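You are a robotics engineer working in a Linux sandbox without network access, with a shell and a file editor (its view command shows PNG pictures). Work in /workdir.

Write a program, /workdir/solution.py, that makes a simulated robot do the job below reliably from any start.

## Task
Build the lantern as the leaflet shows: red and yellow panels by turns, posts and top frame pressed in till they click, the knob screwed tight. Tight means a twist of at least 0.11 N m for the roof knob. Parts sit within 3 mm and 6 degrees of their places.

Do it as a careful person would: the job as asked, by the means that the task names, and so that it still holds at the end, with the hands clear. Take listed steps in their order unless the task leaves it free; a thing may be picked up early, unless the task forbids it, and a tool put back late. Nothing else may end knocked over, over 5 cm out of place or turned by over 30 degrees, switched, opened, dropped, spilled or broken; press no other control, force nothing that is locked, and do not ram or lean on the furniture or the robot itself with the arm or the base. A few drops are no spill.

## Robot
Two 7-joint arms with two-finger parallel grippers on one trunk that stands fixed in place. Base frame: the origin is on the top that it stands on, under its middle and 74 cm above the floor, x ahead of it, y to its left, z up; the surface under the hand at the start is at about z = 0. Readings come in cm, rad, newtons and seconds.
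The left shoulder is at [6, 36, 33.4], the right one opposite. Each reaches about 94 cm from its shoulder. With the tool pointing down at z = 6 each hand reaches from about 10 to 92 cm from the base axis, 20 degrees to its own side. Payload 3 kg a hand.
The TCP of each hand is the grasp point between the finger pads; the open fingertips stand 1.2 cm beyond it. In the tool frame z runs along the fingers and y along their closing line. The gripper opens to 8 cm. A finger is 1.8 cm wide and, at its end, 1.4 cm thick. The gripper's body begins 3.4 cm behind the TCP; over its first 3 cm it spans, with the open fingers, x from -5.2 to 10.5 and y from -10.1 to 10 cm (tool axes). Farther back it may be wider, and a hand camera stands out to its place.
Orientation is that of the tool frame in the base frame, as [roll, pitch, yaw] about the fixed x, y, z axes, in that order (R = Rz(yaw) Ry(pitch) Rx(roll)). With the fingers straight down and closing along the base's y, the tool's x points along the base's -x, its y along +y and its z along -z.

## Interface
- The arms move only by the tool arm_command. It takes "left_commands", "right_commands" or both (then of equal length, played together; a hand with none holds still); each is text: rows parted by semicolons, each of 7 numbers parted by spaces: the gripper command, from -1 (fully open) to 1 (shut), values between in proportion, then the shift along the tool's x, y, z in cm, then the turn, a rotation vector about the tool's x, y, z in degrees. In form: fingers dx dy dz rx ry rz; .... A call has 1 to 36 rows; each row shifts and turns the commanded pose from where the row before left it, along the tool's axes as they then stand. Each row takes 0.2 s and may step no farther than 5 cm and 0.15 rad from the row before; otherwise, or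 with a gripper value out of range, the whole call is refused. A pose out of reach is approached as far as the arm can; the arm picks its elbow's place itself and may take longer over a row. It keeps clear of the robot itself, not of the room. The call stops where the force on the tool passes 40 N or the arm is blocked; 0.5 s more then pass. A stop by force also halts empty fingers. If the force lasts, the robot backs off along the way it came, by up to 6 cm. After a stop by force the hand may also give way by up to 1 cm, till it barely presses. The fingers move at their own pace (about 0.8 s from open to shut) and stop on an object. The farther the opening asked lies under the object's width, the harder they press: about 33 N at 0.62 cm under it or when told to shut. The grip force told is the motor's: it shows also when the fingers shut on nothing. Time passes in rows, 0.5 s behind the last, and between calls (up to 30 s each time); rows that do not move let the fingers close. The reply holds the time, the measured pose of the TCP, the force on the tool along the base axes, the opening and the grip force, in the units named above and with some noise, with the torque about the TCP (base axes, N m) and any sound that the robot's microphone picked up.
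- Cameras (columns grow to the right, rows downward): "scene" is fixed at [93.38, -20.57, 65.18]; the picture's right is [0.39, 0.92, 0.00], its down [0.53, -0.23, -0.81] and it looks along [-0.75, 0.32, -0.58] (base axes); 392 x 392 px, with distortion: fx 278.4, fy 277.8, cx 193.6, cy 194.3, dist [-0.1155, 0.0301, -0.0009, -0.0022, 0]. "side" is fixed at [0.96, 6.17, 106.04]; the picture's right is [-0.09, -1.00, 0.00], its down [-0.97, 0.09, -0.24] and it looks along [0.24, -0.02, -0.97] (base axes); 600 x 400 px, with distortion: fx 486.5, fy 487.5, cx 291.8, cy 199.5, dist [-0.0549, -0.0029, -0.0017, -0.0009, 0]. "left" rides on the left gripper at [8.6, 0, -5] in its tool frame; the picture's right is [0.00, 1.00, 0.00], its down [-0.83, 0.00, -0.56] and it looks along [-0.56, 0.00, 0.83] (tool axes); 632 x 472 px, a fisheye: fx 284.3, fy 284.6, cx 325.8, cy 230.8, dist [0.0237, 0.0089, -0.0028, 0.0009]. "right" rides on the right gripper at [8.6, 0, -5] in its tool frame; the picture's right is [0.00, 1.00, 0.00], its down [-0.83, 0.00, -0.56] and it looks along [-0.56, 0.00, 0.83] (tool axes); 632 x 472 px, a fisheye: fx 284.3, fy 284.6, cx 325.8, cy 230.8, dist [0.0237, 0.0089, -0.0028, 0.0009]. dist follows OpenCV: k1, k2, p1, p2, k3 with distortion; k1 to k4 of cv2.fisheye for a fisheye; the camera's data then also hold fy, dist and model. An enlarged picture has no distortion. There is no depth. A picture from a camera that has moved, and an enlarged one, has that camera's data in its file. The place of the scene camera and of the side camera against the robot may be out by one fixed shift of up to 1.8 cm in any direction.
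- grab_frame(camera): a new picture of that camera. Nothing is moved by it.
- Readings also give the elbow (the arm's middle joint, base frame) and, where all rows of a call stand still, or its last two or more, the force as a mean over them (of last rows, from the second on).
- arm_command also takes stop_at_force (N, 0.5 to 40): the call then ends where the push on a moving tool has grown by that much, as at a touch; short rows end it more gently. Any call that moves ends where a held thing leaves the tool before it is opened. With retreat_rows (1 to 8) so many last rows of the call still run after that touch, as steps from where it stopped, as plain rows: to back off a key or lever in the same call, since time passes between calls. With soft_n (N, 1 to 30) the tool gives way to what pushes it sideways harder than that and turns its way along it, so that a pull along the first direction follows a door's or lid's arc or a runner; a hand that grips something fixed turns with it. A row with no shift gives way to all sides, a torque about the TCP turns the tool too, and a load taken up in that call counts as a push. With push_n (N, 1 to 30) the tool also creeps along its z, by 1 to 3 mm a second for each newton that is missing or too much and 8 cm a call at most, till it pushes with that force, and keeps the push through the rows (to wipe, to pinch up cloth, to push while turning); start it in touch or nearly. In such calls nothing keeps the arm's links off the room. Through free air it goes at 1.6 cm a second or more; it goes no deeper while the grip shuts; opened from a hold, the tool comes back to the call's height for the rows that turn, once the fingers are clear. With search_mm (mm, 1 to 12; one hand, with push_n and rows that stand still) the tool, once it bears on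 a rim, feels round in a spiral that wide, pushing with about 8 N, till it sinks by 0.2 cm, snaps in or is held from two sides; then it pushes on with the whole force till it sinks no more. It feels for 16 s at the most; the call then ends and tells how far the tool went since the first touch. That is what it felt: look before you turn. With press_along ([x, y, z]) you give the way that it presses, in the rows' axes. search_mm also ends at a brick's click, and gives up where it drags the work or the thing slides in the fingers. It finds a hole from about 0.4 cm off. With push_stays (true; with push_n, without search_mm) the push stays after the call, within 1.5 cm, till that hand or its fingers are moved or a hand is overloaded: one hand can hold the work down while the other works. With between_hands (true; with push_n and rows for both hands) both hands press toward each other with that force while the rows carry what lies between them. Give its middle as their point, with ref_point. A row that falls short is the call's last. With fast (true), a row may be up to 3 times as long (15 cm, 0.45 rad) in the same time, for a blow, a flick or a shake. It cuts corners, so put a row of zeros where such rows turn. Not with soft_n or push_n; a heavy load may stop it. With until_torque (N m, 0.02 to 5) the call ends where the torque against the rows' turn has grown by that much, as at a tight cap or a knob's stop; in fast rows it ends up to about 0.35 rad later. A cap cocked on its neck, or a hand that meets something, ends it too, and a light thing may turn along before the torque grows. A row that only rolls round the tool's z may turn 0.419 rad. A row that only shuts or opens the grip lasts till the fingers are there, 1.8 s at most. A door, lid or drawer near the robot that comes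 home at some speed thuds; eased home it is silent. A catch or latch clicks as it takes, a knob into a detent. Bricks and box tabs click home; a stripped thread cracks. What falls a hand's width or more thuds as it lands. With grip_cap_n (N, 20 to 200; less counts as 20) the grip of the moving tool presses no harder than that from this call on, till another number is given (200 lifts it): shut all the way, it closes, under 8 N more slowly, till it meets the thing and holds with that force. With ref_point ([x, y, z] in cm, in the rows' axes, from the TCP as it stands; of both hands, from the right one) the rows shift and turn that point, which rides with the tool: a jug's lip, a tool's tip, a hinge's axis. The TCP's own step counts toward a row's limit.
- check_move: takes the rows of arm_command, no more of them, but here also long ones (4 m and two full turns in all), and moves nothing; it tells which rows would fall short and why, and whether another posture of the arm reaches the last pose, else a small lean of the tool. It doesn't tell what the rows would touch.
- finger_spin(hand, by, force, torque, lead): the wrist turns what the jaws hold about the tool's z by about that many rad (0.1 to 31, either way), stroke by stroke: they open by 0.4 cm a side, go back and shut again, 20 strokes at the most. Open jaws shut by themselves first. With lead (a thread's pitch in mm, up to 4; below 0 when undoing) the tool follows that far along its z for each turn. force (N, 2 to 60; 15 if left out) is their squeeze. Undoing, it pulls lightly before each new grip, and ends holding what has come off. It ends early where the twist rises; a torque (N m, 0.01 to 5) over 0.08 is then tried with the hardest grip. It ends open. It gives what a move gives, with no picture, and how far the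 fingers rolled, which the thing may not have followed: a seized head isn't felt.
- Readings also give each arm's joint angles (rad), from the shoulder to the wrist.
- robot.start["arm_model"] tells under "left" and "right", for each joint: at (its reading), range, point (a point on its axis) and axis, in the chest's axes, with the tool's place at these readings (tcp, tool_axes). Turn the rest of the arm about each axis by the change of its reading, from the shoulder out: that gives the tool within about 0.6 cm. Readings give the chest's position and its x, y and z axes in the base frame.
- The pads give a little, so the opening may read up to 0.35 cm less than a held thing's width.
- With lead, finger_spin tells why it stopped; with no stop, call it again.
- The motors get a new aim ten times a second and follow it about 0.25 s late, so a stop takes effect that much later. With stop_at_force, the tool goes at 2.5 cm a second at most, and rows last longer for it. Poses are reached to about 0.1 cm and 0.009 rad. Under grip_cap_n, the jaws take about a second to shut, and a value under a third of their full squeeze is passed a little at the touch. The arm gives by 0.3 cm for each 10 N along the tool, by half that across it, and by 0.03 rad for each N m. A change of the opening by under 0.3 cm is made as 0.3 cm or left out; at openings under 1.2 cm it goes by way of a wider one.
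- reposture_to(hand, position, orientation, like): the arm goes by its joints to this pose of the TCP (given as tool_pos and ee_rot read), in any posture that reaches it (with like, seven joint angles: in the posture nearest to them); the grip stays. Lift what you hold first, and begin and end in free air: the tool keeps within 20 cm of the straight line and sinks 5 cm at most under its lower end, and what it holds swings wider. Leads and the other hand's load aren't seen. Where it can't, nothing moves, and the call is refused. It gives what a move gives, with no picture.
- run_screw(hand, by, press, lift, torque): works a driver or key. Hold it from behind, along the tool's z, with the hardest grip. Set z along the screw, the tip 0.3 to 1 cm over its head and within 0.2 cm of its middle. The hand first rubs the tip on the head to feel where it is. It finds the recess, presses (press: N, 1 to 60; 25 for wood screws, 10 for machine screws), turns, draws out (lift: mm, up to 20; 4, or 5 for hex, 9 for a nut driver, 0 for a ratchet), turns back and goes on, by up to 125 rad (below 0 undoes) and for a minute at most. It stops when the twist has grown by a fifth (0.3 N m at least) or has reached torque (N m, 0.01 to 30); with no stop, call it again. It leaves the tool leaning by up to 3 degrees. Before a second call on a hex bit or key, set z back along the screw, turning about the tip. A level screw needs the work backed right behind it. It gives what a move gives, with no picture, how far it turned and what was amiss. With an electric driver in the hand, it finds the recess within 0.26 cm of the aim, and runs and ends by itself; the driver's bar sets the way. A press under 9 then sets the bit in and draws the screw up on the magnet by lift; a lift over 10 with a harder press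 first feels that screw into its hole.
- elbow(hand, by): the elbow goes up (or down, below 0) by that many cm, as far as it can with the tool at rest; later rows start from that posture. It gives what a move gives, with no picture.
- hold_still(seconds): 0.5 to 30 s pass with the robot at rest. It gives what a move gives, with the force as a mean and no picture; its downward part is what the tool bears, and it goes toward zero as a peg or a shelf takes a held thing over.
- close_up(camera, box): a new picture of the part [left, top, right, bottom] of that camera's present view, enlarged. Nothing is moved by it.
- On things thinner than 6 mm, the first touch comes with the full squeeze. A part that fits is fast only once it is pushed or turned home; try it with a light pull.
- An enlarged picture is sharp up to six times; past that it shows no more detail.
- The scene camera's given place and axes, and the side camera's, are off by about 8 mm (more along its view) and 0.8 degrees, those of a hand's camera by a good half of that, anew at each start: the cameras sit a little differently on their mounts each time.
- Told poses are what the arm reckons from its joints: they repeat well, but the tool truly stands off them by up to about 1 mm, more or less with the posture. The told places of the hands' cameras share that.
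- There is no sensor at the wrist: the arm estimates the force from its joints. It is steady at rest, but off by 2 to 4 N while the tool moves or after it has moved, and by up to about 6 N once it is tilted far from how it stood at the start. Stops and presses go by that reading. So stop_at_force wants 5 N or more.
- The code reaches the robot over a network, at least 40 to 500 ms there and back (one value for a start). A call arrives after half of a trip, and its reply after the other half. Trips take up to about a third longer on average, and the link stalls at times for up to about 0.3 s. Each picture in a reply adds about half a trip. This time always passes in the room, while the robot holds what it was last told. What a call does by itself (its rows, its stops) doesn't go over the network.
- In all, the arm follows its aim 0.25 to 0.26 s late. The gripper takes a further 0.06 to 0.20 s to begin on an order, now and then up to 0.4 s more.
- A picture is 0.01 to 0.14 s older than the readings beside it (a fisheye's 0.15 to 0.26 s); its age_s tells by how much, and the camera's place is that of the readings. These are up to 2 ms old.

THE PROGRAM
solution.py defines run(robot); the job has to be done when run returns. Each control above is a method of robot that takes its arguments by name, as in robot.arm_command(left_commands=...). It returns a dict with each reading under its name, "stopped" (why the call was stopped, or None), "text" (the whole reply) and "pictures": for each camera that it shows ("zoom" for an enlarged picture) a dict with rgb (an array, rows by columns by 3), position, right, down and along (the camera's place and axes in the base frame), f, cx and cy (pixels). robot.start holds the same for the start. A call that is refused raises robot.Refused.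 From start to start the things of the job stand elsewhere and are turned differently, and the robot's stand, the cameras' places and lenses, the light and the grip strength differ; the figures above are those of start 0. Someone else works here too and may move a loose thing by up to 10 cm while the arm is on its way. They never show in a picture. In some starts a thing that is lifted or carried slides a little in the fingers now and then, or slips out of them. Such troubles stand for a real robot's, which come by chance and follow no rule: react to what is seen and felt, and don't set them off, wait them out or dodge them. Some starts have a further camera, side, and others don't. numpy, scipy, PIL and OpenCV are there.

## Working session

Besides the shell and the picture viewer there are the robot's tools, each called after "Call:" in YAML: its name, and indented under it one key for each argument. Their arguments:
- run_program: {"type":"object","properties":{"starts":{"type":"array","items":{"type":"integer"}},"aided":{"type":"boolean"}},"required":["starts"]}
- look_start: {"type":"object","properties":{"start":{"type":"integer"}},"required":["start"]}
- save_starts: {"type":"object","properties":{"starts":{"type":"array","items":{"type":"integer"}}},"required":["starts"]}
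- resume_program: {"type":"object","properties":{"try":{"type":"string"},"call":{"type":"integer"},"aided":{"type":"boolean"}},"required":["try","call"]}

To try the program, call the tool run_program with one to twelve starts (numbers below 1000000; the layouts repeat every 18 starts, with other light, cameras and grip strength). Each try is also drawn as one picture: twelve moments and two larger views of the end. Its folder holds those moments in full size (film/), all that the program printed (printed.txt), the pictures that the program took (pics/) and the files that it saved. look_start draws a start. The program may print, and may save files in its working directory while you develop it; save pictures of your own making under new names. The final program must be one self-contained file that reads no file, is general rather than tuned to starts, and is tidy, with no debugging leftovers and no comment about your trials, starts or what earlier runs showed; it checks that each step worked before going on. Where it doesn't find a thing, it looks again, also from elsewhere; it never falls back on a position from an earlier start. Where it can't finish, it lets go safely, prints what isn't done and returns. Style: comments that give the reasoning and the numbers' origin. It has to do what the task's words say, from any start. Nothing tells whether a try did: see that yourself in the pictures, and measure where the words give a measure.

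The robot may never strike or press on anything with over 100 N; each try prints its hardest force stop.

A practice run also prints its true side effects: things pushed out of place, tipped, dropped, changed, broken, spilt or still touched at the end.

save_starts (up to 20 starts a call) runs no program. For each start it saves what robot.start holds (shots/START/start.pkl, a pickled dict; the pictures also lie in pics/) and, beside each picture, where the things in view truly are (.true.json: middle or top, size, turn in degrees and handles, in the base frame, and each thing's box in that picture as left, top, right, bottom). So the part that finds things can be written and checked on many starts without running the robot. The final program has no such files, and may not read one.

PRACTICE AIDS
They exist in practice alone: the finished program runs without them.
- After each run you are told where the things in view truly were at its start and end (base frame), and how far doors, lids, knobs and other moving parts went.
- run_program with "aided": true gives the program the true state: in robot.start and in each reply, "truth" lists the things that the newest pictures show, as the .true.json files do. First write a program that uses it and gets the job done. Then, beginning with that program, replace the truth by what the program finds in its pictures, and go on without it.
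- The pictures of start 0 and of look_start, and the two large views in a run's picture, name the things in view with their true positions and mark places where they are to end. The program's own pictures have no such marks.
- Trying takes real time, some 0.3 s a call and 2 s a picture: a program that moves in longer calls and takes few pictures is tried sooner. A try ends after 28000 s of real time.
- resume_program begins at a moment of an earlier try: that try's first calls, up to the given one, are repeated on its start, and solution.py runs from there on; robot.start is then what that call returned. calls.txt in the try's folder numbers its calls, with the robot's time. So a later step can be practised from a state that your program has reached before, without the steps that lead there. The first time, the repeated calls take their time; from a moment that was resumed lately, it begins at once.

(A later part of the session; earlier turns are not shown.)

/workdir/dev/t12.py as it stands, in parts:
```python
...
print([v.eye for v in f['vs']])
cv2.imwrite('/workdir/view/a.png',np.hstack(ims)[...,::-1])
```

```bash
cd /workdir && for r in 038_start107 038_start59; do echo "== $r"; grep "DRAG\|drag\|identify\|FORCED\|WAY\|SETB\|in the way\|slot\| touch" runs/$r/log.txt | grep -v " way?\|arm_command" | cut -c1-170 | tail -n +14; done
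```

```text
== 038_start107
 243 DRAG 12.1 left (26.04 26.61 3.75 t45.0 h-80 y-80) [-7.778 -7.778  0.   ]
 251  drag touch (26.02 26.57 3.73 t45.0 h-80 y-80) [-0.02  -0.037 -0.017] [2.5 0.7 1.4]
 255  dragged (19.57 20.03 2.09 t45.2 h-80 y-80) [-6.45 -6.54 -1.64] [ 4.3 -0.7  0.5] clock: 317.7
 276 identify red panel (34.97 25.51 0.72 t89.8 h0 y66) 0.932 0.959 #32
 281 in the way yellow panel (27.77 30.55 0.60 T0.0 y90.4)
 284 WAY 31.2 left (27.77 30.55 9.50 t70.0 h-90 y-90) -> (46.00 54.40 2.20 t20.0 h90 y-90) False 0.3
 302 FORCED DROP yellow panel 4 (30.55 30.35 15.16 T0.3 y91.1)
 302 SETBACK the yellow panel slipped out
 320 identify red panel (35.00 25.52 0.72 t89.8 h0 y88) 0.932 0.959 #35
 327 DRAG 10.9 right (25.24 23.90 2.51 t25.0 h-120 y-120) [ -5.74  -13.858   0.   ]
 337  drag touch (25.20 23.87 2.40 t25.0 h-120 y-120) [-0.042 -0.027 -0.108] [-0.3  1.1 -0.5]
 341  dragged (23.08 18.49 2.10 t25.3 h-120 y-120) [-2.12 -5.38 -0.3 ] [-0.1  1.2 -0.5] clock: 421.0
 360 identify red panel (32.98 25.18 0.71 t90.1 h15 y-36) 1.0 0.959 #37
 367 DRAG 8.9 right (24.58 21.05 2.28 t0.0 h-80 y100) [ -4.21  -10.163   0.   ]
 373  drag touch (24.62 21.04 2.13 t0.2 h-58 y100) [ 0.038 -0.008 -0.146] [0.4 2.2 0.4]
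 381  dragged (20.48 11.08 2.11 t0.6 h-88 y100) [-4.14 -9.96 -0.02] [3.  2.8 3.6] clock: 462.5
 404 identify red panel (26.45 20.13 0.69 t90.1 h40 y-3) 0.953 0.964 #39
 408 WAY 14.2 right (21.10 15.62 2.04 t19.9 h-140 y40) -> (29.94 -8.73 8.20 t70.0 h126 y126) True 4.4
 445  touch 0.15 [0. 0.] [-0.01   0.013] [-0.3  0.9 -0.2]
 451 WAY 3.4 right (36.03 30.54 9.50 t0.0 h-157 y90) -> (33.12 -5.14 10.16 t0.1 h125 y96) True 0.3
 476  touch -0.039 [0. 0.] [0.035 0.024] [-1.6 -0.4 -0.6]
 484 WAY 4.5 right (23.57 30.52 10.20 t10.0 h0 y-180) -> (22.70 -6.06 10.81 t10.0 h6 y-174) True 4.4
 499 FORCED DROP red panel 3 (28.29 22.78 6.21 T2.3 y90.5)
 499 SETBACK the red panel slipped out
 522 identify red panel (25.79 27.13 0.60 T34.4 y-83.5) 0.959 0.724 #50
 522 FORCED DRAG
 526 DRAG 4.0 right (27.44 25.47 4.26 t0.0 h-0 y180) [ -5.74  -13.858   0.   ]
 533  drag touch (27.48 25.51 5.85 t0.1 h-163 y-180) [0.04  0.044 1.585] [ 0.  -0.4 -1.8]
 539  dragged (24.15 17.56 1.83 t0.3 h-110 y180) [-3.33 -7.95 -4.02] [1.  1.3 0.5] clock: 639.0
 563 identify red panel (25.74 27.16 0.58 T34.7 y97.8) 0.919 0.758 #56
 565 WAY 8.6 right (29.69 27.68 6.34 t10.4 h-171 y-172) -> (22.70 -6.07 8.21 t45.0 h-174 y-174) True 4.4
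 597  touch 0.042 [0. 0.] [0.027 0.062] [ 0.  -0.7  0.8]
 623 identify yellow panel (29.60 36.71 1.36 t86.1 h-157 y3) 0.866 0.84 #62
 623 FORCED DRAG
 626 DRAG 2.9 left (36.89 40.34 2.54 t25.0 h-0 y0) [ 4.21  10.163  0.   ]
 632  drag touch (36.88 40.35 2.22 t24.8 h0 y0) [-0.013  0.01  -0.324] [1.8 1.4 0. ]
 635  dragged (40.71 49.10 1.77 t25.2 h-0 y-0) [ 3.83  8.75 -0.45] [ 0.4 -0.2  1.4] clock: 753.6
 652 identify yellow panel (32.58 44.27 0.09 t90.2 h-159 y143) 1.0 0.948 #64
 664 WAY 17.9 left (41.52 47.78 1.47 t49.8 h21 y21) -> (41.62 30.52 10.17 t40.0 h0 y-180) False 4.4
 676 SETBACK the yellow panel slipped out
 694 identify yellow panel (33.10 44.64 0.06 t90.3 h-159 y130) 0.98 0.914 #67
 706 WAY 18.1 left (42.04 48.14 1.34 t9.7 h21 y-159) -> (41.50 30.52 10.17 t80.0 h0 y0) False 4.4
 751   fit#73 slot  (40.28 30.51 0.56 T0.0 y-89.5) step [0. 0. 0.] [0. 0. 0.] share 0.00 n0 dbt [0.15 0.15 0.02]
 761  touch 1.997 [0. 0.] [-0.05   0.007] [2.2 0.8 0.8]
 764  touch 2.007 [0.   0.13] [-0.02  -0.024] [-0.5 -0.2 -0.1]
 794   fit#78 slot  (40.28 30.51 0.56 T0.0 y-89.5) step [0. 0. 0.] [0. 0. 0.] share 0.00 n0 dbt [0.15 0.15 0.02]
 803  touch 1.982 [0. 0.] [ 0.029 -0.004] [-0.7 -1.1  1. ]
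 805  touch 1.972 [0.   0.13] [ 0.059 -0.025] [-0.5 -0.1  1.1]
 811  touch 0.402 [ 0.   -0.13] [ 0.009 -0.063] [1.2 0.4 1.6]
 815 WAY 1.1 left (40.28 30.51 9.46 t0.0 h90 y-90) -> (24.96 -1.28 10.10 t0.1 h134 y-144) True 0.3
 846  touch -0.003 [0. 0.] [0.07  0.019] [ 0.8  0.  -0.2]
== 038_start59
 302 identify red panel (41.35 30.23 1.84 t81.4 h-106 y179) 0.858 0.962 #52
 306 WAY 12.6 left (44.04 39.33 1.64 t48.7 h76 y74) -> (34.46 -10.40 10.61 t50.0 h-2 y178) True 4.4
 348  touch -0.074 [0. 0.] [ 0.036 -0.048] [-1.6  1.5  1.9]
 354 WAY 2.5 left (45.16 27.15 10.20 t0.0 h101 y-91) -> (35.99 -6.04 10.82 t0.1 h15 y28) True 0.3
 367 FORCED DROP yellow panel 4 (45.19 27.16 16.41 T0.4 y88.5)
 367 SETBACK the yellow panel slipped out
 385 identify yellow panel (48.47 27.92 2.44 t86.9 h84 y0) 0.926 0.914 #63
 385 FORCED DRAG
 390 DRAG 2.7 left (49.57 20.80 3.60 t0.0 h120 y-60) [11.  0.  0.]
 400  drag touch (49.66 20.76 3.51 t0.2 h30 y-60) [ 0.087 -0.044 -0.093] [0.4 0.9 2.4]
 404  dragged (52.85 20.78 2.82 t0.2 h1 y-60) [ 3.19  0.02 -0.69] [0.  2.7 0.1] clock: 505.9
 426 identify yellow panel (49.47 27.87 2.45 t87.0 h80 y2) 0.986 0.938 #65
 433 WAY 15.0 right (47.75 18.44 3.07 t13.0 h-97 y80) -> (35.45 -5.06 10.77 t80.0 h118 y118) True 4.4
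 478  touch 0.058 [0. 0.] [-0.049 -0.029] [ 1.9 -2.2  4.2]
 512 identify yellow panel (13.43 -7.81 0.07 t90.4 h-120 y143) 0.939 0.905 #71
 517 WAY 12.2 right (18.25 0.50 1.47 t49.6 h60 y60) -> (45.23 -10.87 10.86 t40.0 h-2 y178) True 4.4
 552  touch 1.039 [0. 0.] [0.074 0.038] [ 0.6 -1.2  0. ]
 561 WAY 2.6 right (32.78 27.00 9.50 t0.0 h-90 y90) -> (41.22 -6.15 10.15 t0.1 h78 y148) True 0.3
 578 FORCED DROP red panel 3 (32.61 20.25 6.11 T1.4 y89.2)
 578 SETBACK the red panel slipped out
 597 identify red panel (35.20 20.17 0.99 t95.5 h87 y58) 0.966 0.96 #78
 597 FORCED DRAG
 608 DRAG 2.5 left (32.87 14.31 3.09 t25.0 h-60 y-60) [-2.828  2.828  0.   ]
 615  drag touch (32.98 14.22 3.13 t25.0 h-61 y-60) [ 0.109 -0.091  0.043] [-0.5  0.5  1. ]
 618  dragged (30.10 17.10 2.24 t25.1 h-60 y-60) [-2.88  2.88 -0.89] [-0.6 -0.8  0.3] clock: 777.5
 642 identify red panel (35.08 20.20 1.03 t95.1 h86 y-121) 1.0 0.961 #88
 652 DRAG 3.2 left (32.64 14.38 3.08 t25.0 h-60 y-60) [-3.696  1.531  0.   ]
 657  drag touch (32.66 14.30 3.09 t25.0 h-60 y-60) [ 0.016 -0.079  0.013] [-1.1  0.9 -0.5]
 659  dragged (29.04 15.87 2.10 t24.9 h-60 y-60) [-3.62  1.57 -0.99] [ 2.7 -0.2  3.8] clock: 838.5
 684 identify red panel (35.07 20.22 1.05 t94.8 h84 y59) 1.0 0.956 #98
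 684 in the way None None
 711 identify red panel (33.83 8.17 2.05 t85.6 h-96 y-119) 0.811 0.96 #102
 721 DRAG 3.6 right (32.78 8.61 3.38 t0.0 h-160 y20) [-4.  0.  0.]
 730  drag touch (32.81 8.61 2.71 t0.1 h162 y20) [ 0.028 -0.001 -0.665] [ 1.7 -1.2 -0.6]
 734  dragged (29.56 8.65 1.86 t0.2 h-168 y20) [-3.25  0.04 -0.85] [ 0.1  1.2 -0.5] clock: 935.1
 758 identify red panel (33.58 20.37 0.94 t95.0 h90 y-122) 0.973 0.962 #108
 769 DRAG 3.2 left (34.64 16.68 3.26 t25.0 h-80 y-80) [-1.531  3.696  0.   ]
 778  drag touch (34.72 16.67 3.04 t24.8 h-80 y-80) [ 0.077 -0.008 -0.215] [0.4 1.1 2.4]
 781  dragged (33.17 20.37 2.50 t25.0 h-80 y-80) [-1.55  3.7  -0.54] [ 0.6 -1.3  0.6] clock: 992.5
 809 identify red panel (33.06 20.86 0.93 t94.2 h89 y-121) 1.0 0.957 #114
 809 in the way None None
 840 identify red panel (33.04 20.86 0.97 t94.3 h89 y59) 0.993 0.959 #120
 844 WAY 33.4 left (33.00 18.37 2.55 t9.2 h-142 y-90) -> (37.11 51.18 1.53 t10.0 h0 y-0) False 4.4
 885  touch 0.007 [0. 0.] [0.052 0.013] [-1.9 -0.3  0.6]
 906 identify red panel (34.50 51.08 0.10 t90.0 h180 y174) 1.0 0.962 #127
 908 WAY 13.8 left (44.10 51.02 1.47 t50.0 h-1 y-0) -> (41.94 -4.98 10.85 t40.1 h58 y-122) True 4.4
 937  touch -0.062 [0. 0.] [-0.002 -0.04 ] [-1.2 -2.5  0.4]
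 947 WAY 2.4 left (41.18 26.93 9.50 t0.0 h-90 y90) -> (36.03 -6.00 10.13 t0.1 h80 y28) True 0.3
 962 FORCED DROP yellow panel 6 (38.05 14.88 10.35 T0.1 y64.0)
 962 SETBACK the yellow panel slipped out
 978 identify yellow panel (42.36 28.54 2.60 t77.9 h-109 y-177) 0.899 0.938 #138
 978 FORCED DRAG
 985 DRAG 1.1 left (43.58 37.59 2.08 t0.0 h-80 y100) [2.828 2.828 0.   ]
 992  drag touch (43.59 37.62 2.15 t0.1 h138 y100) [0.013 0.031 0.067] [-0.3 -0.3  2.1]
 994  dragged (46.43 40.40 1.79 t0.2 h92 y100) [ 2.84  2.78 -0.36] [-2.6 -1.2  2.1] clock: 1281.2
1014 identify yellow panel (43.50 29.97 2.19 t79.8 h-110 y-180) 0.919 0.935 #140
1020 WAY 18.1 left (45.39 35.04 1.98 t30.5 h77 y-110) -> (50.03 27.13 5.96 t70.0 h-0 y-0) False 4.4
1046   fit#143 slot  (49.30 27.08 0.59 T0.0 y89.7) step [-0.01 -0.01  0.  ] [0.  0.  0.1] share 1.00 n36 dbt [0.02 0.02 0.02]
1063  touch -0.076 [0. 0.] [0.001 0.031] [-2.  -1.2  1.1]
1066 WAY 0.4 left (49.30 27.08 9.49 t0.0 h41 y-90) -> (36.03 -6.00 10.13 t0.1 h80 y28) True 0.3
1102  touch 0.013 [0. 0.] [0.018 0.007] [-0.5  0.4  1. ]
```

```bash
cd /workdir && cat src/3_kinds.py | sed -n 1,303p
```

```text
# ------------------------------------------------------------------------------------------------
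# The things on the table. All sizes were measured in enlarged pictures. Each thing's frame has its
# origin in the middle of its foot, z up, and x through a corner or along the width.
# ------------------------------------------------------------------------------------------------

def band(radius, low, high, eye, contrast):
    """The two borders of a painted band round a cylinder, on the side that faces the eye."""
    facing = circle(1, 0, 24) @ unit(eye * [1, 1, 0]) > 0.4
    return joined([chosen(ring(radius, height, contrast, 24)._replace(across=np.tile(way * UP, (24, 1))), facing)
                   for height, way in ((low, -1), (high, 1))])


def discs(radii, height, size):
    """Rings of spheres that fill a flat round body."""
    return np.vstack([balls(circle(r, height, max(1, int(4.5 * r / size))), size) for r in radii])


def column(radius, low, high):
    return balls(lattice([0], [0], np.linspace(low, high, 2 + int((high - low) / radius))), radius)


def rectangle(half_x, half_y, height, count):
    run = np.linspace(-1, 1, count)
    return np.vstack([lattice(run * half_x, [-half_y, half_y], [height]),
                      lattice([-half_x, half_x], run * half_y, [height])])


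def lying(axis_height, slope=0.0):
    """The rest pose of a round part on its side, its foot's middle at the given height."""
    return shift(0, 0, axis_height) @ turn("y", 90 + slope)


def upside_down(height):
    return shift(0, 0, height) @ turn("y", 180)


STANDING = np.eye(4)
ALL_ROUND = tuple(range(0, 360, 15))

# A place to take a part: a frame on it with y along the closing line, the part's width there, the
# turns of that frame about the part's axis that are as good, and how much the grip is disliked.
Grip = namedtuple("Grip", "frame width spins cost")

# How a part goes home: how far it sinks from the first touch, the height above its seat from which
# it is aimed, the push (N), and whether it clicks.
Fitting = namedtuple("Fitting", "depth hover force clicks")


def grips(heights, width, spins=ALL_ROUND, cost=0.0):
    """The first height is the best. Higher ones hold less deep, but keep the hand farther from what is below."""
    return [Grip(shift(0, 0, height), width, spins, cost + np.clip(2 * (height - heights[0]), 0, 3)
                 + 0.3 * max(0, heights[0] - height)) for height in heights]


class Kind:
    """marks: (colour, +1 or -1, points) where a colour should or should not show.
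    colours: all that it shows, so that no other thing is found in it.
    rests: the poses in which it can lie on a flat top. period: its symmetry about z (0: round).
    twins: turns that leave its colours where they are, so that only its edges tell them apart.
    spare_grips: further places to take it once it has fallen."""
    colours = ("red", "brown", "gold", "amber", "straw")
    rests, twins, spare_grips = (STANDING,), (), []
    period = 0
    signed = True       # whether its edges have a known bright side

    @property
    def middle(self):
        return self.spheres[:, :3].mean(0)

    @property
    def small(self):
        """Small parts may land in any of several ways."""
        return len(self.rests) > 1

    def centred(self, rest):
        """The rest pose with the part's middle over the origin."""
        return shift(*-apply(rest, self.middle[None])[0, :2]) @ rest

    def outline(self, eye):
        """The edges that show from the eye, all in the kind's own frame."""
        raise NotImplementedError

    def facing(self, poses, eyes):
        """How well it shows from the eye: 1, or down to 0 for a flat thing that is seen edge-on."""
        return 1.0


class Tray(Kind):
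    name, period = "tray", 180
    half, floor = (14.0, 14.25), 0.6
    marks = [("blue", 1, np.vstack([rectangle(13.5, 13.75, 0.9, 7), rectangle(11.5, 11.75, 0.6, 4)])),
             ("blue", -1, rectangle(14.7, 14.95, 0.9, 7))]
    spheres = balls(rectangle(13.8, 14.05, 1.15, 41), 0.4)


class Leaflet(Kind):
    """The board leans back at 57 degrees. Its frame lies under its top edge, x toward its back."""
    name, period = "leaflet", 360
    board = shift(-17.2) @ turn("y", -57)
    marks = [("pale", 1, apply(board, np.vstack([lattice([0.8, 30.7], np.linspace(-20, 20, 7), [0]),
                                                 lattice(np.linspace(3, 28, 5), [-20.3, 20.3], [0])]))),
             ("pale", -1, apply(board, np.vstack([lattice([-1.2], np.linspace(-20, 20, 9), [0]),
                                                  lattice([1, 4, 7], [-23, 23], [0])])))]
    spheres = balls(np.vstack([apply(board, lattice(np.linspace(1, 30.5, 15), np.linspace(-20, 20, 19), [-0.8])),
                               lattice(np.arange(-15, 2, 2.2), np.linspace(-20, 20, 19), [-1.0])]), 1.5)


class Base(Kind):
    name, period, colours = "base", 60, ("brown", "amber")
    top = 2.4
    marks = [("brown", 1, np.vstack([circle(3.8, 2.4, 6), circle(7.2, 2.2, 6), circle(6.2, 2.2, 6, 30)])),
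             ("brown", -1, np.vstack([circle(9.6, 0.6, 6), circle(8.4, 0.6, 6, 30)])),
             ("blue", -1, circle(3.2, 2.4, 6, 30))]
    spheres = discs([3.5, 5.4, 7.0], 1.2, 1.15)
    # The dark insides of the holes and slots begin below the 0.15 cm chamfers.
    openings = sixfold(moved_edges(shift(6), ring(0.41, 2.25, OFF_DARK, 12)),
                       *(moved_edges(turn("z", 30), line([5.196 + 0.18 * side, -1.9, 2.25],
                                                         [5.196 + 0.18 * side, 1.9, 2.25],
                                                         [side, 0, 0], OFF_DARK, 7)) for side in (-1, 1)))

    def outline(self, eye):
        return joined([self.openings, silhouette([(8.5, 0), (8.5, 1.1), (7.85, 1.11), (7.85, 2.3)], eye, OFF_WARM,
                                                 hexagon=True)])


class Holder(Kind):
    name, rests, twins = "candle holder", (STANDING, lying(2.25)), (upside_down(2.8),)
    marks = [("gold", 1, np.vstack([circle(1.9, 2.5, 8), circle(1.9, 0.3, 8)])),
             ("gold", -1, np.vstack([circle(3.4, 1.4, 10)]))]
    spheres = np.vstack([discs([1.55], z, 0.7) for z in (0.7, 1.4, 2.1)])
    # The fingertips have to stay above the base, so the low grips serve only to move or turn it.
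    grips = grips([2.6, 1.4, 0.4], 4.5) + grips([3.0], 4.5, cost=2.2)
    fitting = Fitting(1.2, 3.5, 10, False)

    def outline(self, eye):
        outside = silhouette([(2.15, 0), (2.25, 0.1), (2.25, 2.8)], eye, OFF_GOLD)
        return joined([outside, ring(1.89, 2.7, OFF_DARK, 30)]) if eye[2] > 4 else outside


class Candle(Kind):
    name, rests, signed = "candle", (STANDING, lying(1.8)), False
    # The body hardly differs from the table in colour, so the small flame has to give it away.
    marks = [("amber", 1, lattice([0], [0], [5.5, 5.9])),
             ("amber", -1, np.vstack([circle(1.4, 5.0, 8), circle(1.2, 1.0, 4)]))]
    spheres = np.vstack([discs([1.1], z, 0.7) for z in (0.7, 1.8, 3.0, 4.1)] + [column(0.45, 5.2, 6.6)])
    grips, spare_grips = grips([4.05, 4.6], 3.6), grips([2.5, 1.0], 3.6, cost=1.0)
    fitting = Fitting(2.5, 5.5, 12, False)

    def outline(self, eye):
        return silhouette([(1.7, 0), (1.8, 0.1), (1.8, 5.0)], eye, (-0.4, 0.2, 1.2))


class Post(Kind):
    name, rests, twins = "post", (STANDING, lying(0.6)), (upside_down(12.4),)
    marks = [("red", 1, lattice([0], [0], np.linspace(2.6, 9.6, 8))),
             ("red", -1, np.vstack([circle(1.3, z, 4) for z in (3, 6, 9)])),
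             ("red", -1, lattice([0], [0], [0.3, 11.9]))]
    spheres = np.vstack([column(0.6, 1.8, 10.6), column(0.4, 0.4, 1.0), column(0.3, 11.4, 11.8)])
    grips, spare_grips = grips([9.4, 10.0, 10.6], 1.2), grips([7.5, 5.0, 2.2], 1.2, cost=2.0)
    fitting = Fitting(1.2, 4.2, 22, True)   # it snaps at 13 to 15 N

    def outline(self, eye):
        whole = silhouette([(0.6, 1.2), (0.6, 11.2), (0.3, 11.21), (0.3, 11.85), (0.15, 12.1)], eye, OFF_RED)
        return joined([whole._replace(contrast=np.where(whole.points[:, 2:] > 11.205, OFF_GOLD, OFF_RED)),
                       band(0.62, 1.75, 2.1, eye, ONTO_RED), band(0.62, 10.25, 10.6, eye, ONTO_RED)])


class Panel(Kind):
    period = 180
    rests, twins = (STANDING, lying(0.15) @ turn("z", 90), lying(2.2)), (upside_down(12.1),)
    spheres = balls(lattice(np.linspace(-1.85, 1.85, 6), [0], np.linspace(0.35, 10.65, 15)), 0.35)
    # Only a grip on its faces fits between the posts. It is aimed from above their tops.
    spare_grips = grips([6.5, 4.0, 1.5], 0.3, (0, 180), 2.0) + grips([8.3, 7.0, 5.5, 4.0, 2.5, 1.0], 4.4, (90, 270), 3.0)
    grips = grips([8.9, 9.6, 10.3], 0.3, (0, 180)) + grips([9.6, 10.3, 11.0], 4.4, (90, 270), 2.0)
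    fitting = Fitting(1.2, 15.0, 12, False)

    def __init__(self, name, colour):
        self.name = name
        self.marks = [(colour, 1, lattice([-1.4, 1.4], [0], np.linspace(2.2, 9.9, 6))),
                      (colour, -1, np.vstack([lattice([-2.6, 2.6], [0], [3, 6, 9]),
                                              lattice([-1, 1], [0], [0.6, 11.5])]))]

    def facing(self, poses, eyes):
        sight = unit(eyes - poses[..., :3, 3] - 5.5 * poses[..., :3, 2])
        return np.clip((np.abs((sight * poses[..., :3, 1]).sum(-1)) - 0.1) / 0.25, 0, 1)

    def outline(self, eye):
        if abs(eye[1]) > 1.5:
            # The painted field in its dark rim shows the same whatever stands behind the panel.
            # The rim is wider at the foot, which tells the two ends apart.
            y, onto_rim = 0.15 * np.sign(eye[1]), (-0.8, -0.2, 0.0)
            return joined([line([x, y, 1.8], [x, y, 10.4], [x, 0, 0], onto_rim, 20) for x in (-1.94, 1.94)]
                          + [line([-1.6, y, 1.45], [1.6, y, 1.45], -UP, onto_rim, 10),
                             line([-1.6, y, 10.72], [1.6, y, 10.72], UP, onto_rim, 10),
                             line([-1.8, y * np.sign(eye[2]), 0], [1.8, y * np.sign(eye[2]), 0], -UP, OFF_DARK_RIM, 14)])
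        # Held by its faces, it shows its own hand's camera only the near side of its rim.
        x = 2.2 * np.sign(eye[0])
        return joined([line([x, y, 0.3], [x, y, 10.7], [0, y, 0], OFF_DARK_RIM, 18) for y in (-0.15, 0.15)]
                      + [line([x, -0.05, 0], [x, 0.05, 0], -UP, OFF_DARK_RIM, 10)])


class Slot(Kind):
    """An empty place in the panels' rack, in the frame of a panel that stands in it."""
    name = "slot"
    spheres = balls(lattice(range(-2, 3), [0], [1]), 0.7)

    def outline(self, eye):
        return joined([line([-2.1, y, 1.6], [2.1, y, 1.6], [0, y, 0], OFF_DARK, 10) for y in (-0.2, 0.2)]
                      + [line([x, -0.1, 1.6], [x, 0.1, 1.6], [x, 0, 0], OFF_DARK, 4) for x in (-2.3, 2.3)]
                      + [line([x, -0.4, 1.6], [x, 0.4, 1.6], [-x, 0, 0], OFF_DARK, 4) for x in (-2.6, 2.6)])


class Frame(Kind):
    name, period, colours = "top frame", 60, ("brown", "gold", "amber")
    marks = [("brown", 1, np.vstack([circle(6.9, 0.8, 6), circle(5.5, 0.8, 6, 30)])),
             ("brown", -1, np.vstack([circle(8.6, 0.6, 6), circle(7.6, 0.6, 6, 30)])),
             ("brown", -1, circle(3.1, 0.7, 6, 30))]
    spheres = np.vstack([balls(sixfold(*(line([r, 0, 0.6], [r * 0.58, r * 0.72, 0.6], UP, UP, 6) for r in (5.7, 6.9)),
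                                       line([1.6, 0, 0.6], [4.8, 0, 0.6], UP, UP, 4)).points, 0.6),
                         column(1.1, 1.1, 2.2), column(0.3, 3.4, 6.5)])
    grips, fitting = grips([3.7], 2.2), Fitting(1.0, 3.0, 35, True)
    holes = sixfold(moved_edges(shift(6), ring(0.35, 1.2, OFF_DARK, 12)))

    def outline(self, eye):
        return joined([self.holes, silhouette([(7.6, 0), (7.6, 1.2)], eye, OFF_WARM, hexagon=True),
                       silhouette([(0.3, 3.6), (0.3, 6.8)], eye, OFF_GOLD)])


class Roof(Kind):
    name = "roof"
    marks = [("red", 1, np.vstack([circle(7.4, 0.6, 10), circle(4.0, 1.5, 6)])),
             ("red", -1, circle(9.6, 0.3, 12))]
    spheres = np.vstack([discs([r], z, size) for r, z, size in
                         ((8.0, 0.3, 0.5), (7.0, 0.2, 0.6), (5.8, 0.3, 0.7), (4.4, 0.6, 0.9), (2.6, 1.0, 1.3),
                          (0.8, 2.6, 0.7), (0.8, 3.9, 0.7))])
    grips, fitting = grips([4.6], 3.0), Fitting(3.0, 7.5, 15, False)

    def outline(self, eye):
        return joined([silhouette([(8.6, 0), (8.6, 0.35)], eye, OFF_WARM), ring(0.35, 4.6, OFF_DARK, 16),
                       silhouette([(1.5, 3.2), (1.5, 4.6)], eye, (0.3, -1.0, 0.6))])      # gold on red


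class Knob(Kind):
    name, rests = "knob", (STANDING, lying(1.28))
    profile = [(0.86, 0), (1.28, 0.3), (1.28, 1.6), (0.5, 2.33), (0.75, 2.75), (0.63, 3.23), (0.02, 3.8)]
    marks = [("gold", 1, np.vstack([circle(0.9, 0.5, 4), circle(0.9, 1.4, 4, 45), lattice([0], [0], [2.4, 2.8, 3.2])])),
             ("gold", -1, np.vstack([circle(2.1, 1.0, 6), circle(1.4, 3.0, 6), lattice([0], [0], [-0.8, 4.4])]))]
    spheres = np.vstack([discs([0.68], z, 0.6) for z in (0.6, 1.3)] + [column(0.7, 2.4, 3.0)])
    # A lying knob can also be taken from foot to tip, where its sides can't be reached.
    grips = grips([1.45, 1.9], 2.55) + [Grip(shift(0, 0, 1.9) @ turn("y", -90) @ turn("z", yaw), 3.8, (0,), 3.0)
                                        for yaw in (-90, 90)]
    fitting = Fitting(0.36, 2.5, 6, False)

    def outline(self, eye):
        return silhouette(self.profile, eye, OFF_GOLD)


TRAY, LEAFLET, BASE, HOLDER, CANDLE, POST = Tray(), Leaflet(), Base(), Holder(), Candle(), Post()
RED, YELLOW = Panel("red panel", "red"), Panel("yellow panel", "straw")
SLOT, FRAME, ROOF, KNOB = Slot(), Frame(), Roof(), Knob()

# The parts in the leaflet's order, with their seats on the base. The knob's is where its thread starts.
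HOLES = [turn("z", 60 * k) @ shift(6, 0, 1.2) for k in range(6)]
SLOTS = [turn("z", 30 + 60 * k) @ shift(5.196, 0, 1.2) @ turn("z", 90) for k in range(6)]
STEPS = [(HOLDER, [shift(0, 0, 1.2)]), (CANDLE, [shift(0, 0, 1.5)]), (POST, HOLES), (RED, SLOTS[0::2]),
         (YELLOW, SLOTS[1::2]), (FRAME, [shift(0, 0, 12.4)]), (ROOF, [shift(0, 0, 13.6)]),
         (KNOB, [shift(0, 0, 18.84)])]


class Upper(Kind):
    """A part whose foot is hidden up to some height."""

    def __init__(self, kind, height):
        self.kind, self.height, self.name, self.signed = kind, height, kind.name, kind.signed

    def outline(self, eye):
        whole = self.kind.outline(eye)
        return chosen(whole, whole.points[:, 2] >= self.height)


class Lantern(Kind):
    """The lantern as far as it is built; its parts are (kind, seat) pairs, the base first."""
    name, period = "lantern", 60

    def __init__(self, parts=((BASE, STANDING),)):
        self.parts = parts
        self.spheres = np.vstack([moved_balls(seat, kind.spheres) for kind, seat in parts])
        # Seen from above, the highest of the wide parts hides all under it.
        top, seat = [part for part in parts if part[0] in (BASE, FRAME, ROOF)][-1]
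        self.marks = [(colour, sign, apply(seat, points)) for colour, sign, points in top.marks]
        self.shown = [(top, seat)]
        if top is BASE:
            # Against the red panels, only the posts' tops stand out.
            post = Upper(POST, 9.0) if parts[-1][0] in (RED, YELLOW) else POST
            self.shown += [(post, seat) for kind, seat in parts if kind is POST]

    def has(self, kind, seat):
        return any(other is kind and length(place[:3, 3] - seat[:3, 3]) < 1 for other, place in self.parts)

    def outline(self, eye):
        return joined([moved_edges(seat, kind.outline(apply(inverse(seat), eye[None])[0]))
                       for kind, seat in self.shown])
```

```bash
cd /workdir && sed -n 235,330p src/4_finding.py; cat > /tmp/m.py <<'E'
import sys,cv2,numpy as np
ims=[]
for a in sys.argv[1:]:
    r,n=a.split(':'); im=cv2.imread(f'/workdir/runs/{r}/fit{int(n):03d}.jpg'); h=im.shape[0]
    im=cv2.resize(im,None,fx=400/h,fy=400/h)[:,:800]; im=np.pad(im,((0,0),(0,800-im.shape[1]),(0,0))); cv2.putText(im,a,(5,20),0,0.6,(255,255,0),2); ims.append(im)
ims+=[ims[0]*0]*(len(ims)%2)
cv2.imwrite('/workdir/view/a.png',np.vstack([np.hstack(ims[k:k+2]) for k in range(0,len(ims),2)]))
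E
cp /tmp/m.py dev/m.py; python3 dev/m.py 038_start107:14 038_start107:31 038_start107:49 038_start59:77 038_start59:62 038_start59:137
```

```text
class Table:
    """What is known to stand on the table."""
    AREA = (-8, 70), (-64, 64)      # as far as the arms can work

    def __init__(self):
        self.things, self.lantern = [], None
        self.stands = {POST: [], RED: [], YELLOW: []}     # the trays' sockets and slots
        self.racks = NO_BALLS                             # their walls, which are 1.6 cm high

    def of(self, kind):
        return [thing for thing in self.things if thing.kind is kind]

    def spheres(self, *without):
        return np.vstack([NO_BALLS] + [thing.spheres for thing in self.things if thing not in without])

    def floor(self, points):
        """The height of the top under each point: the base, a tray's floor or the table."""
        heights = np.zeros(len(points))
        for tray in self.of(TRAY):
            heights[np.all(np.abs(apply(inverse(tray.pose), points)[:, :2]) < TRAY.half, 1)] = TRAY.floor
        if self.lantern in self.things:
            heights[length(points[:, :2] - self.lantern.pose[:2, 3]) < 6.8] = BASE.top
        return heights

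    def spots(self, xs, ys, step):
        points = lattice(np.arange(*xs, step), np.arange(*ys, step), [0])
        return points + self.floor(points)[:, None] * UP

    def search(self, kind, views, *without):
        return Search(kind, views, [thing for thing in self.things if thing not in without])

    def find(self, kind, views, area=AREA, rests=None, yaws=None, without=()):
        """The likeliest pose of a thing of this kind, and its score."""
        step = np.clip(np.ptp(kind.marks[0][2], axis=0).max() / 7, 0.5 if kind is CANDLE else 0.9, 2.5)
        spots = self.spots(*area, step) * [1, 1, not isinstance(kind, (Tray, Lantern))]
        return self.search(kind, views, *without).best(spots, rests or kind.rests, yaws)

    def seek(self, thing, views, area):
        """Moves the thing's pose to where it shows best; returns whether it shows well enough."""
        pose, score = self.find(thing.kind, views, area, without=[thing])
        note("seek", thing.kind.name, describe(pose), score)  #DEV
        if thing.kind.small and score < 0.45:
            blot, strength = self.find(Blot(thing.kind), views, area, without=[thing])
            note("  blot", describe(blot), strength)  #DEV
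            if strength > 0.55:
                marks = apply(pose, thing.kind.marks[0][2])
                pose, score = shift(*(blot[:3, 3] - marks.mean(0))) @ pose, strength
        if score > SEEN:
            thing.found_at(pose)
        return score > SEEN

    def read_racks(self, views):
        """Each tray has a row of six places, 4.2 cm apart, along one of its long sides."""
        def rows(offset):
            return [np.array([tray.pose @ shift(4.2 * (k - 2.5), side * offset, TRAY.floor) @ turn("z", 90)
                              for k in range(6)]) for tray in self.of(TRAY) for side in (-1, 1)]

        search = self.search(POST, views)
        sockets = max(rows(10.75), key=lambda row: search.scores(row).sum())
        self.things += [Thing(POST, pose, known=True) for pose in sockets]
        searches = self.search(RED, views), self.search(YELLOW, views)
        slots = max(rows(9.75), key=lambda row: np.maximum(*(s.scores(row) for s in searches)).sum())
        # Only a panel's top shows past its neighbours, and only where it is seen from the side.
        votes, tops = np.zeros(6), apply(slots, lattice([-1.4, -0.7, 0.7, 1.4], [0], [8.5, 9.2, 9.9]))
        for view in views:
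            sight = tops.mean(1) - view.eye
            facing = np.abs(unit(sight) @ slots[0][:3, 1]) * (40 / length(sight)) ** 2
            redness = np.minimum(view.colours["red"], 1) - np.minimum(view.colours["straw"], 1)
            votes += facing * sample(redness, view.project(tops)).mean(1)
        self.things += [Thing(RED if vote > np.median(votes) else YELLOW, pose, known=True)
                        for pose, vote in zip(slots, votes)]
        self.racks = balls(np.vstack([*apply(sockets, UP[None]), *apply(slots, SLOT.spheres[:, :3])]), 0.7)
        slots = list(slots)
        self.stands = {POST: list(sockets), RED: slots, YELLOW: slots}

    def is_stand(self, kind, pose):
        """Whether a part with this pose stands in a socket or slot of a tray."""
        return pose[2, 2] > 0.97 and any(length(stand[:3, 3] - pose[:3, 3]) < 1.2 for stand in self.stands.get(kind, ()))

    def racked(self, thing):
        return self.is_stand(thing.kind, thing.pose)

    def remember_stand(self, thing):
        """A part measured in its rack shows exactly where that socket or slot is."""
        stands = self.stands[thing.kind]
        mouth = apply(thing.pose, 1.5 * UP[None])[0]
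        nearest = np.argmin([length(stand[:3, 3] - mouth) for stand in stands])
        stands[nearest] = shift(*mouth[:2], thing.pose[2, 3]) @ turn("z", heading(thing.pose[:3, 0]))
```

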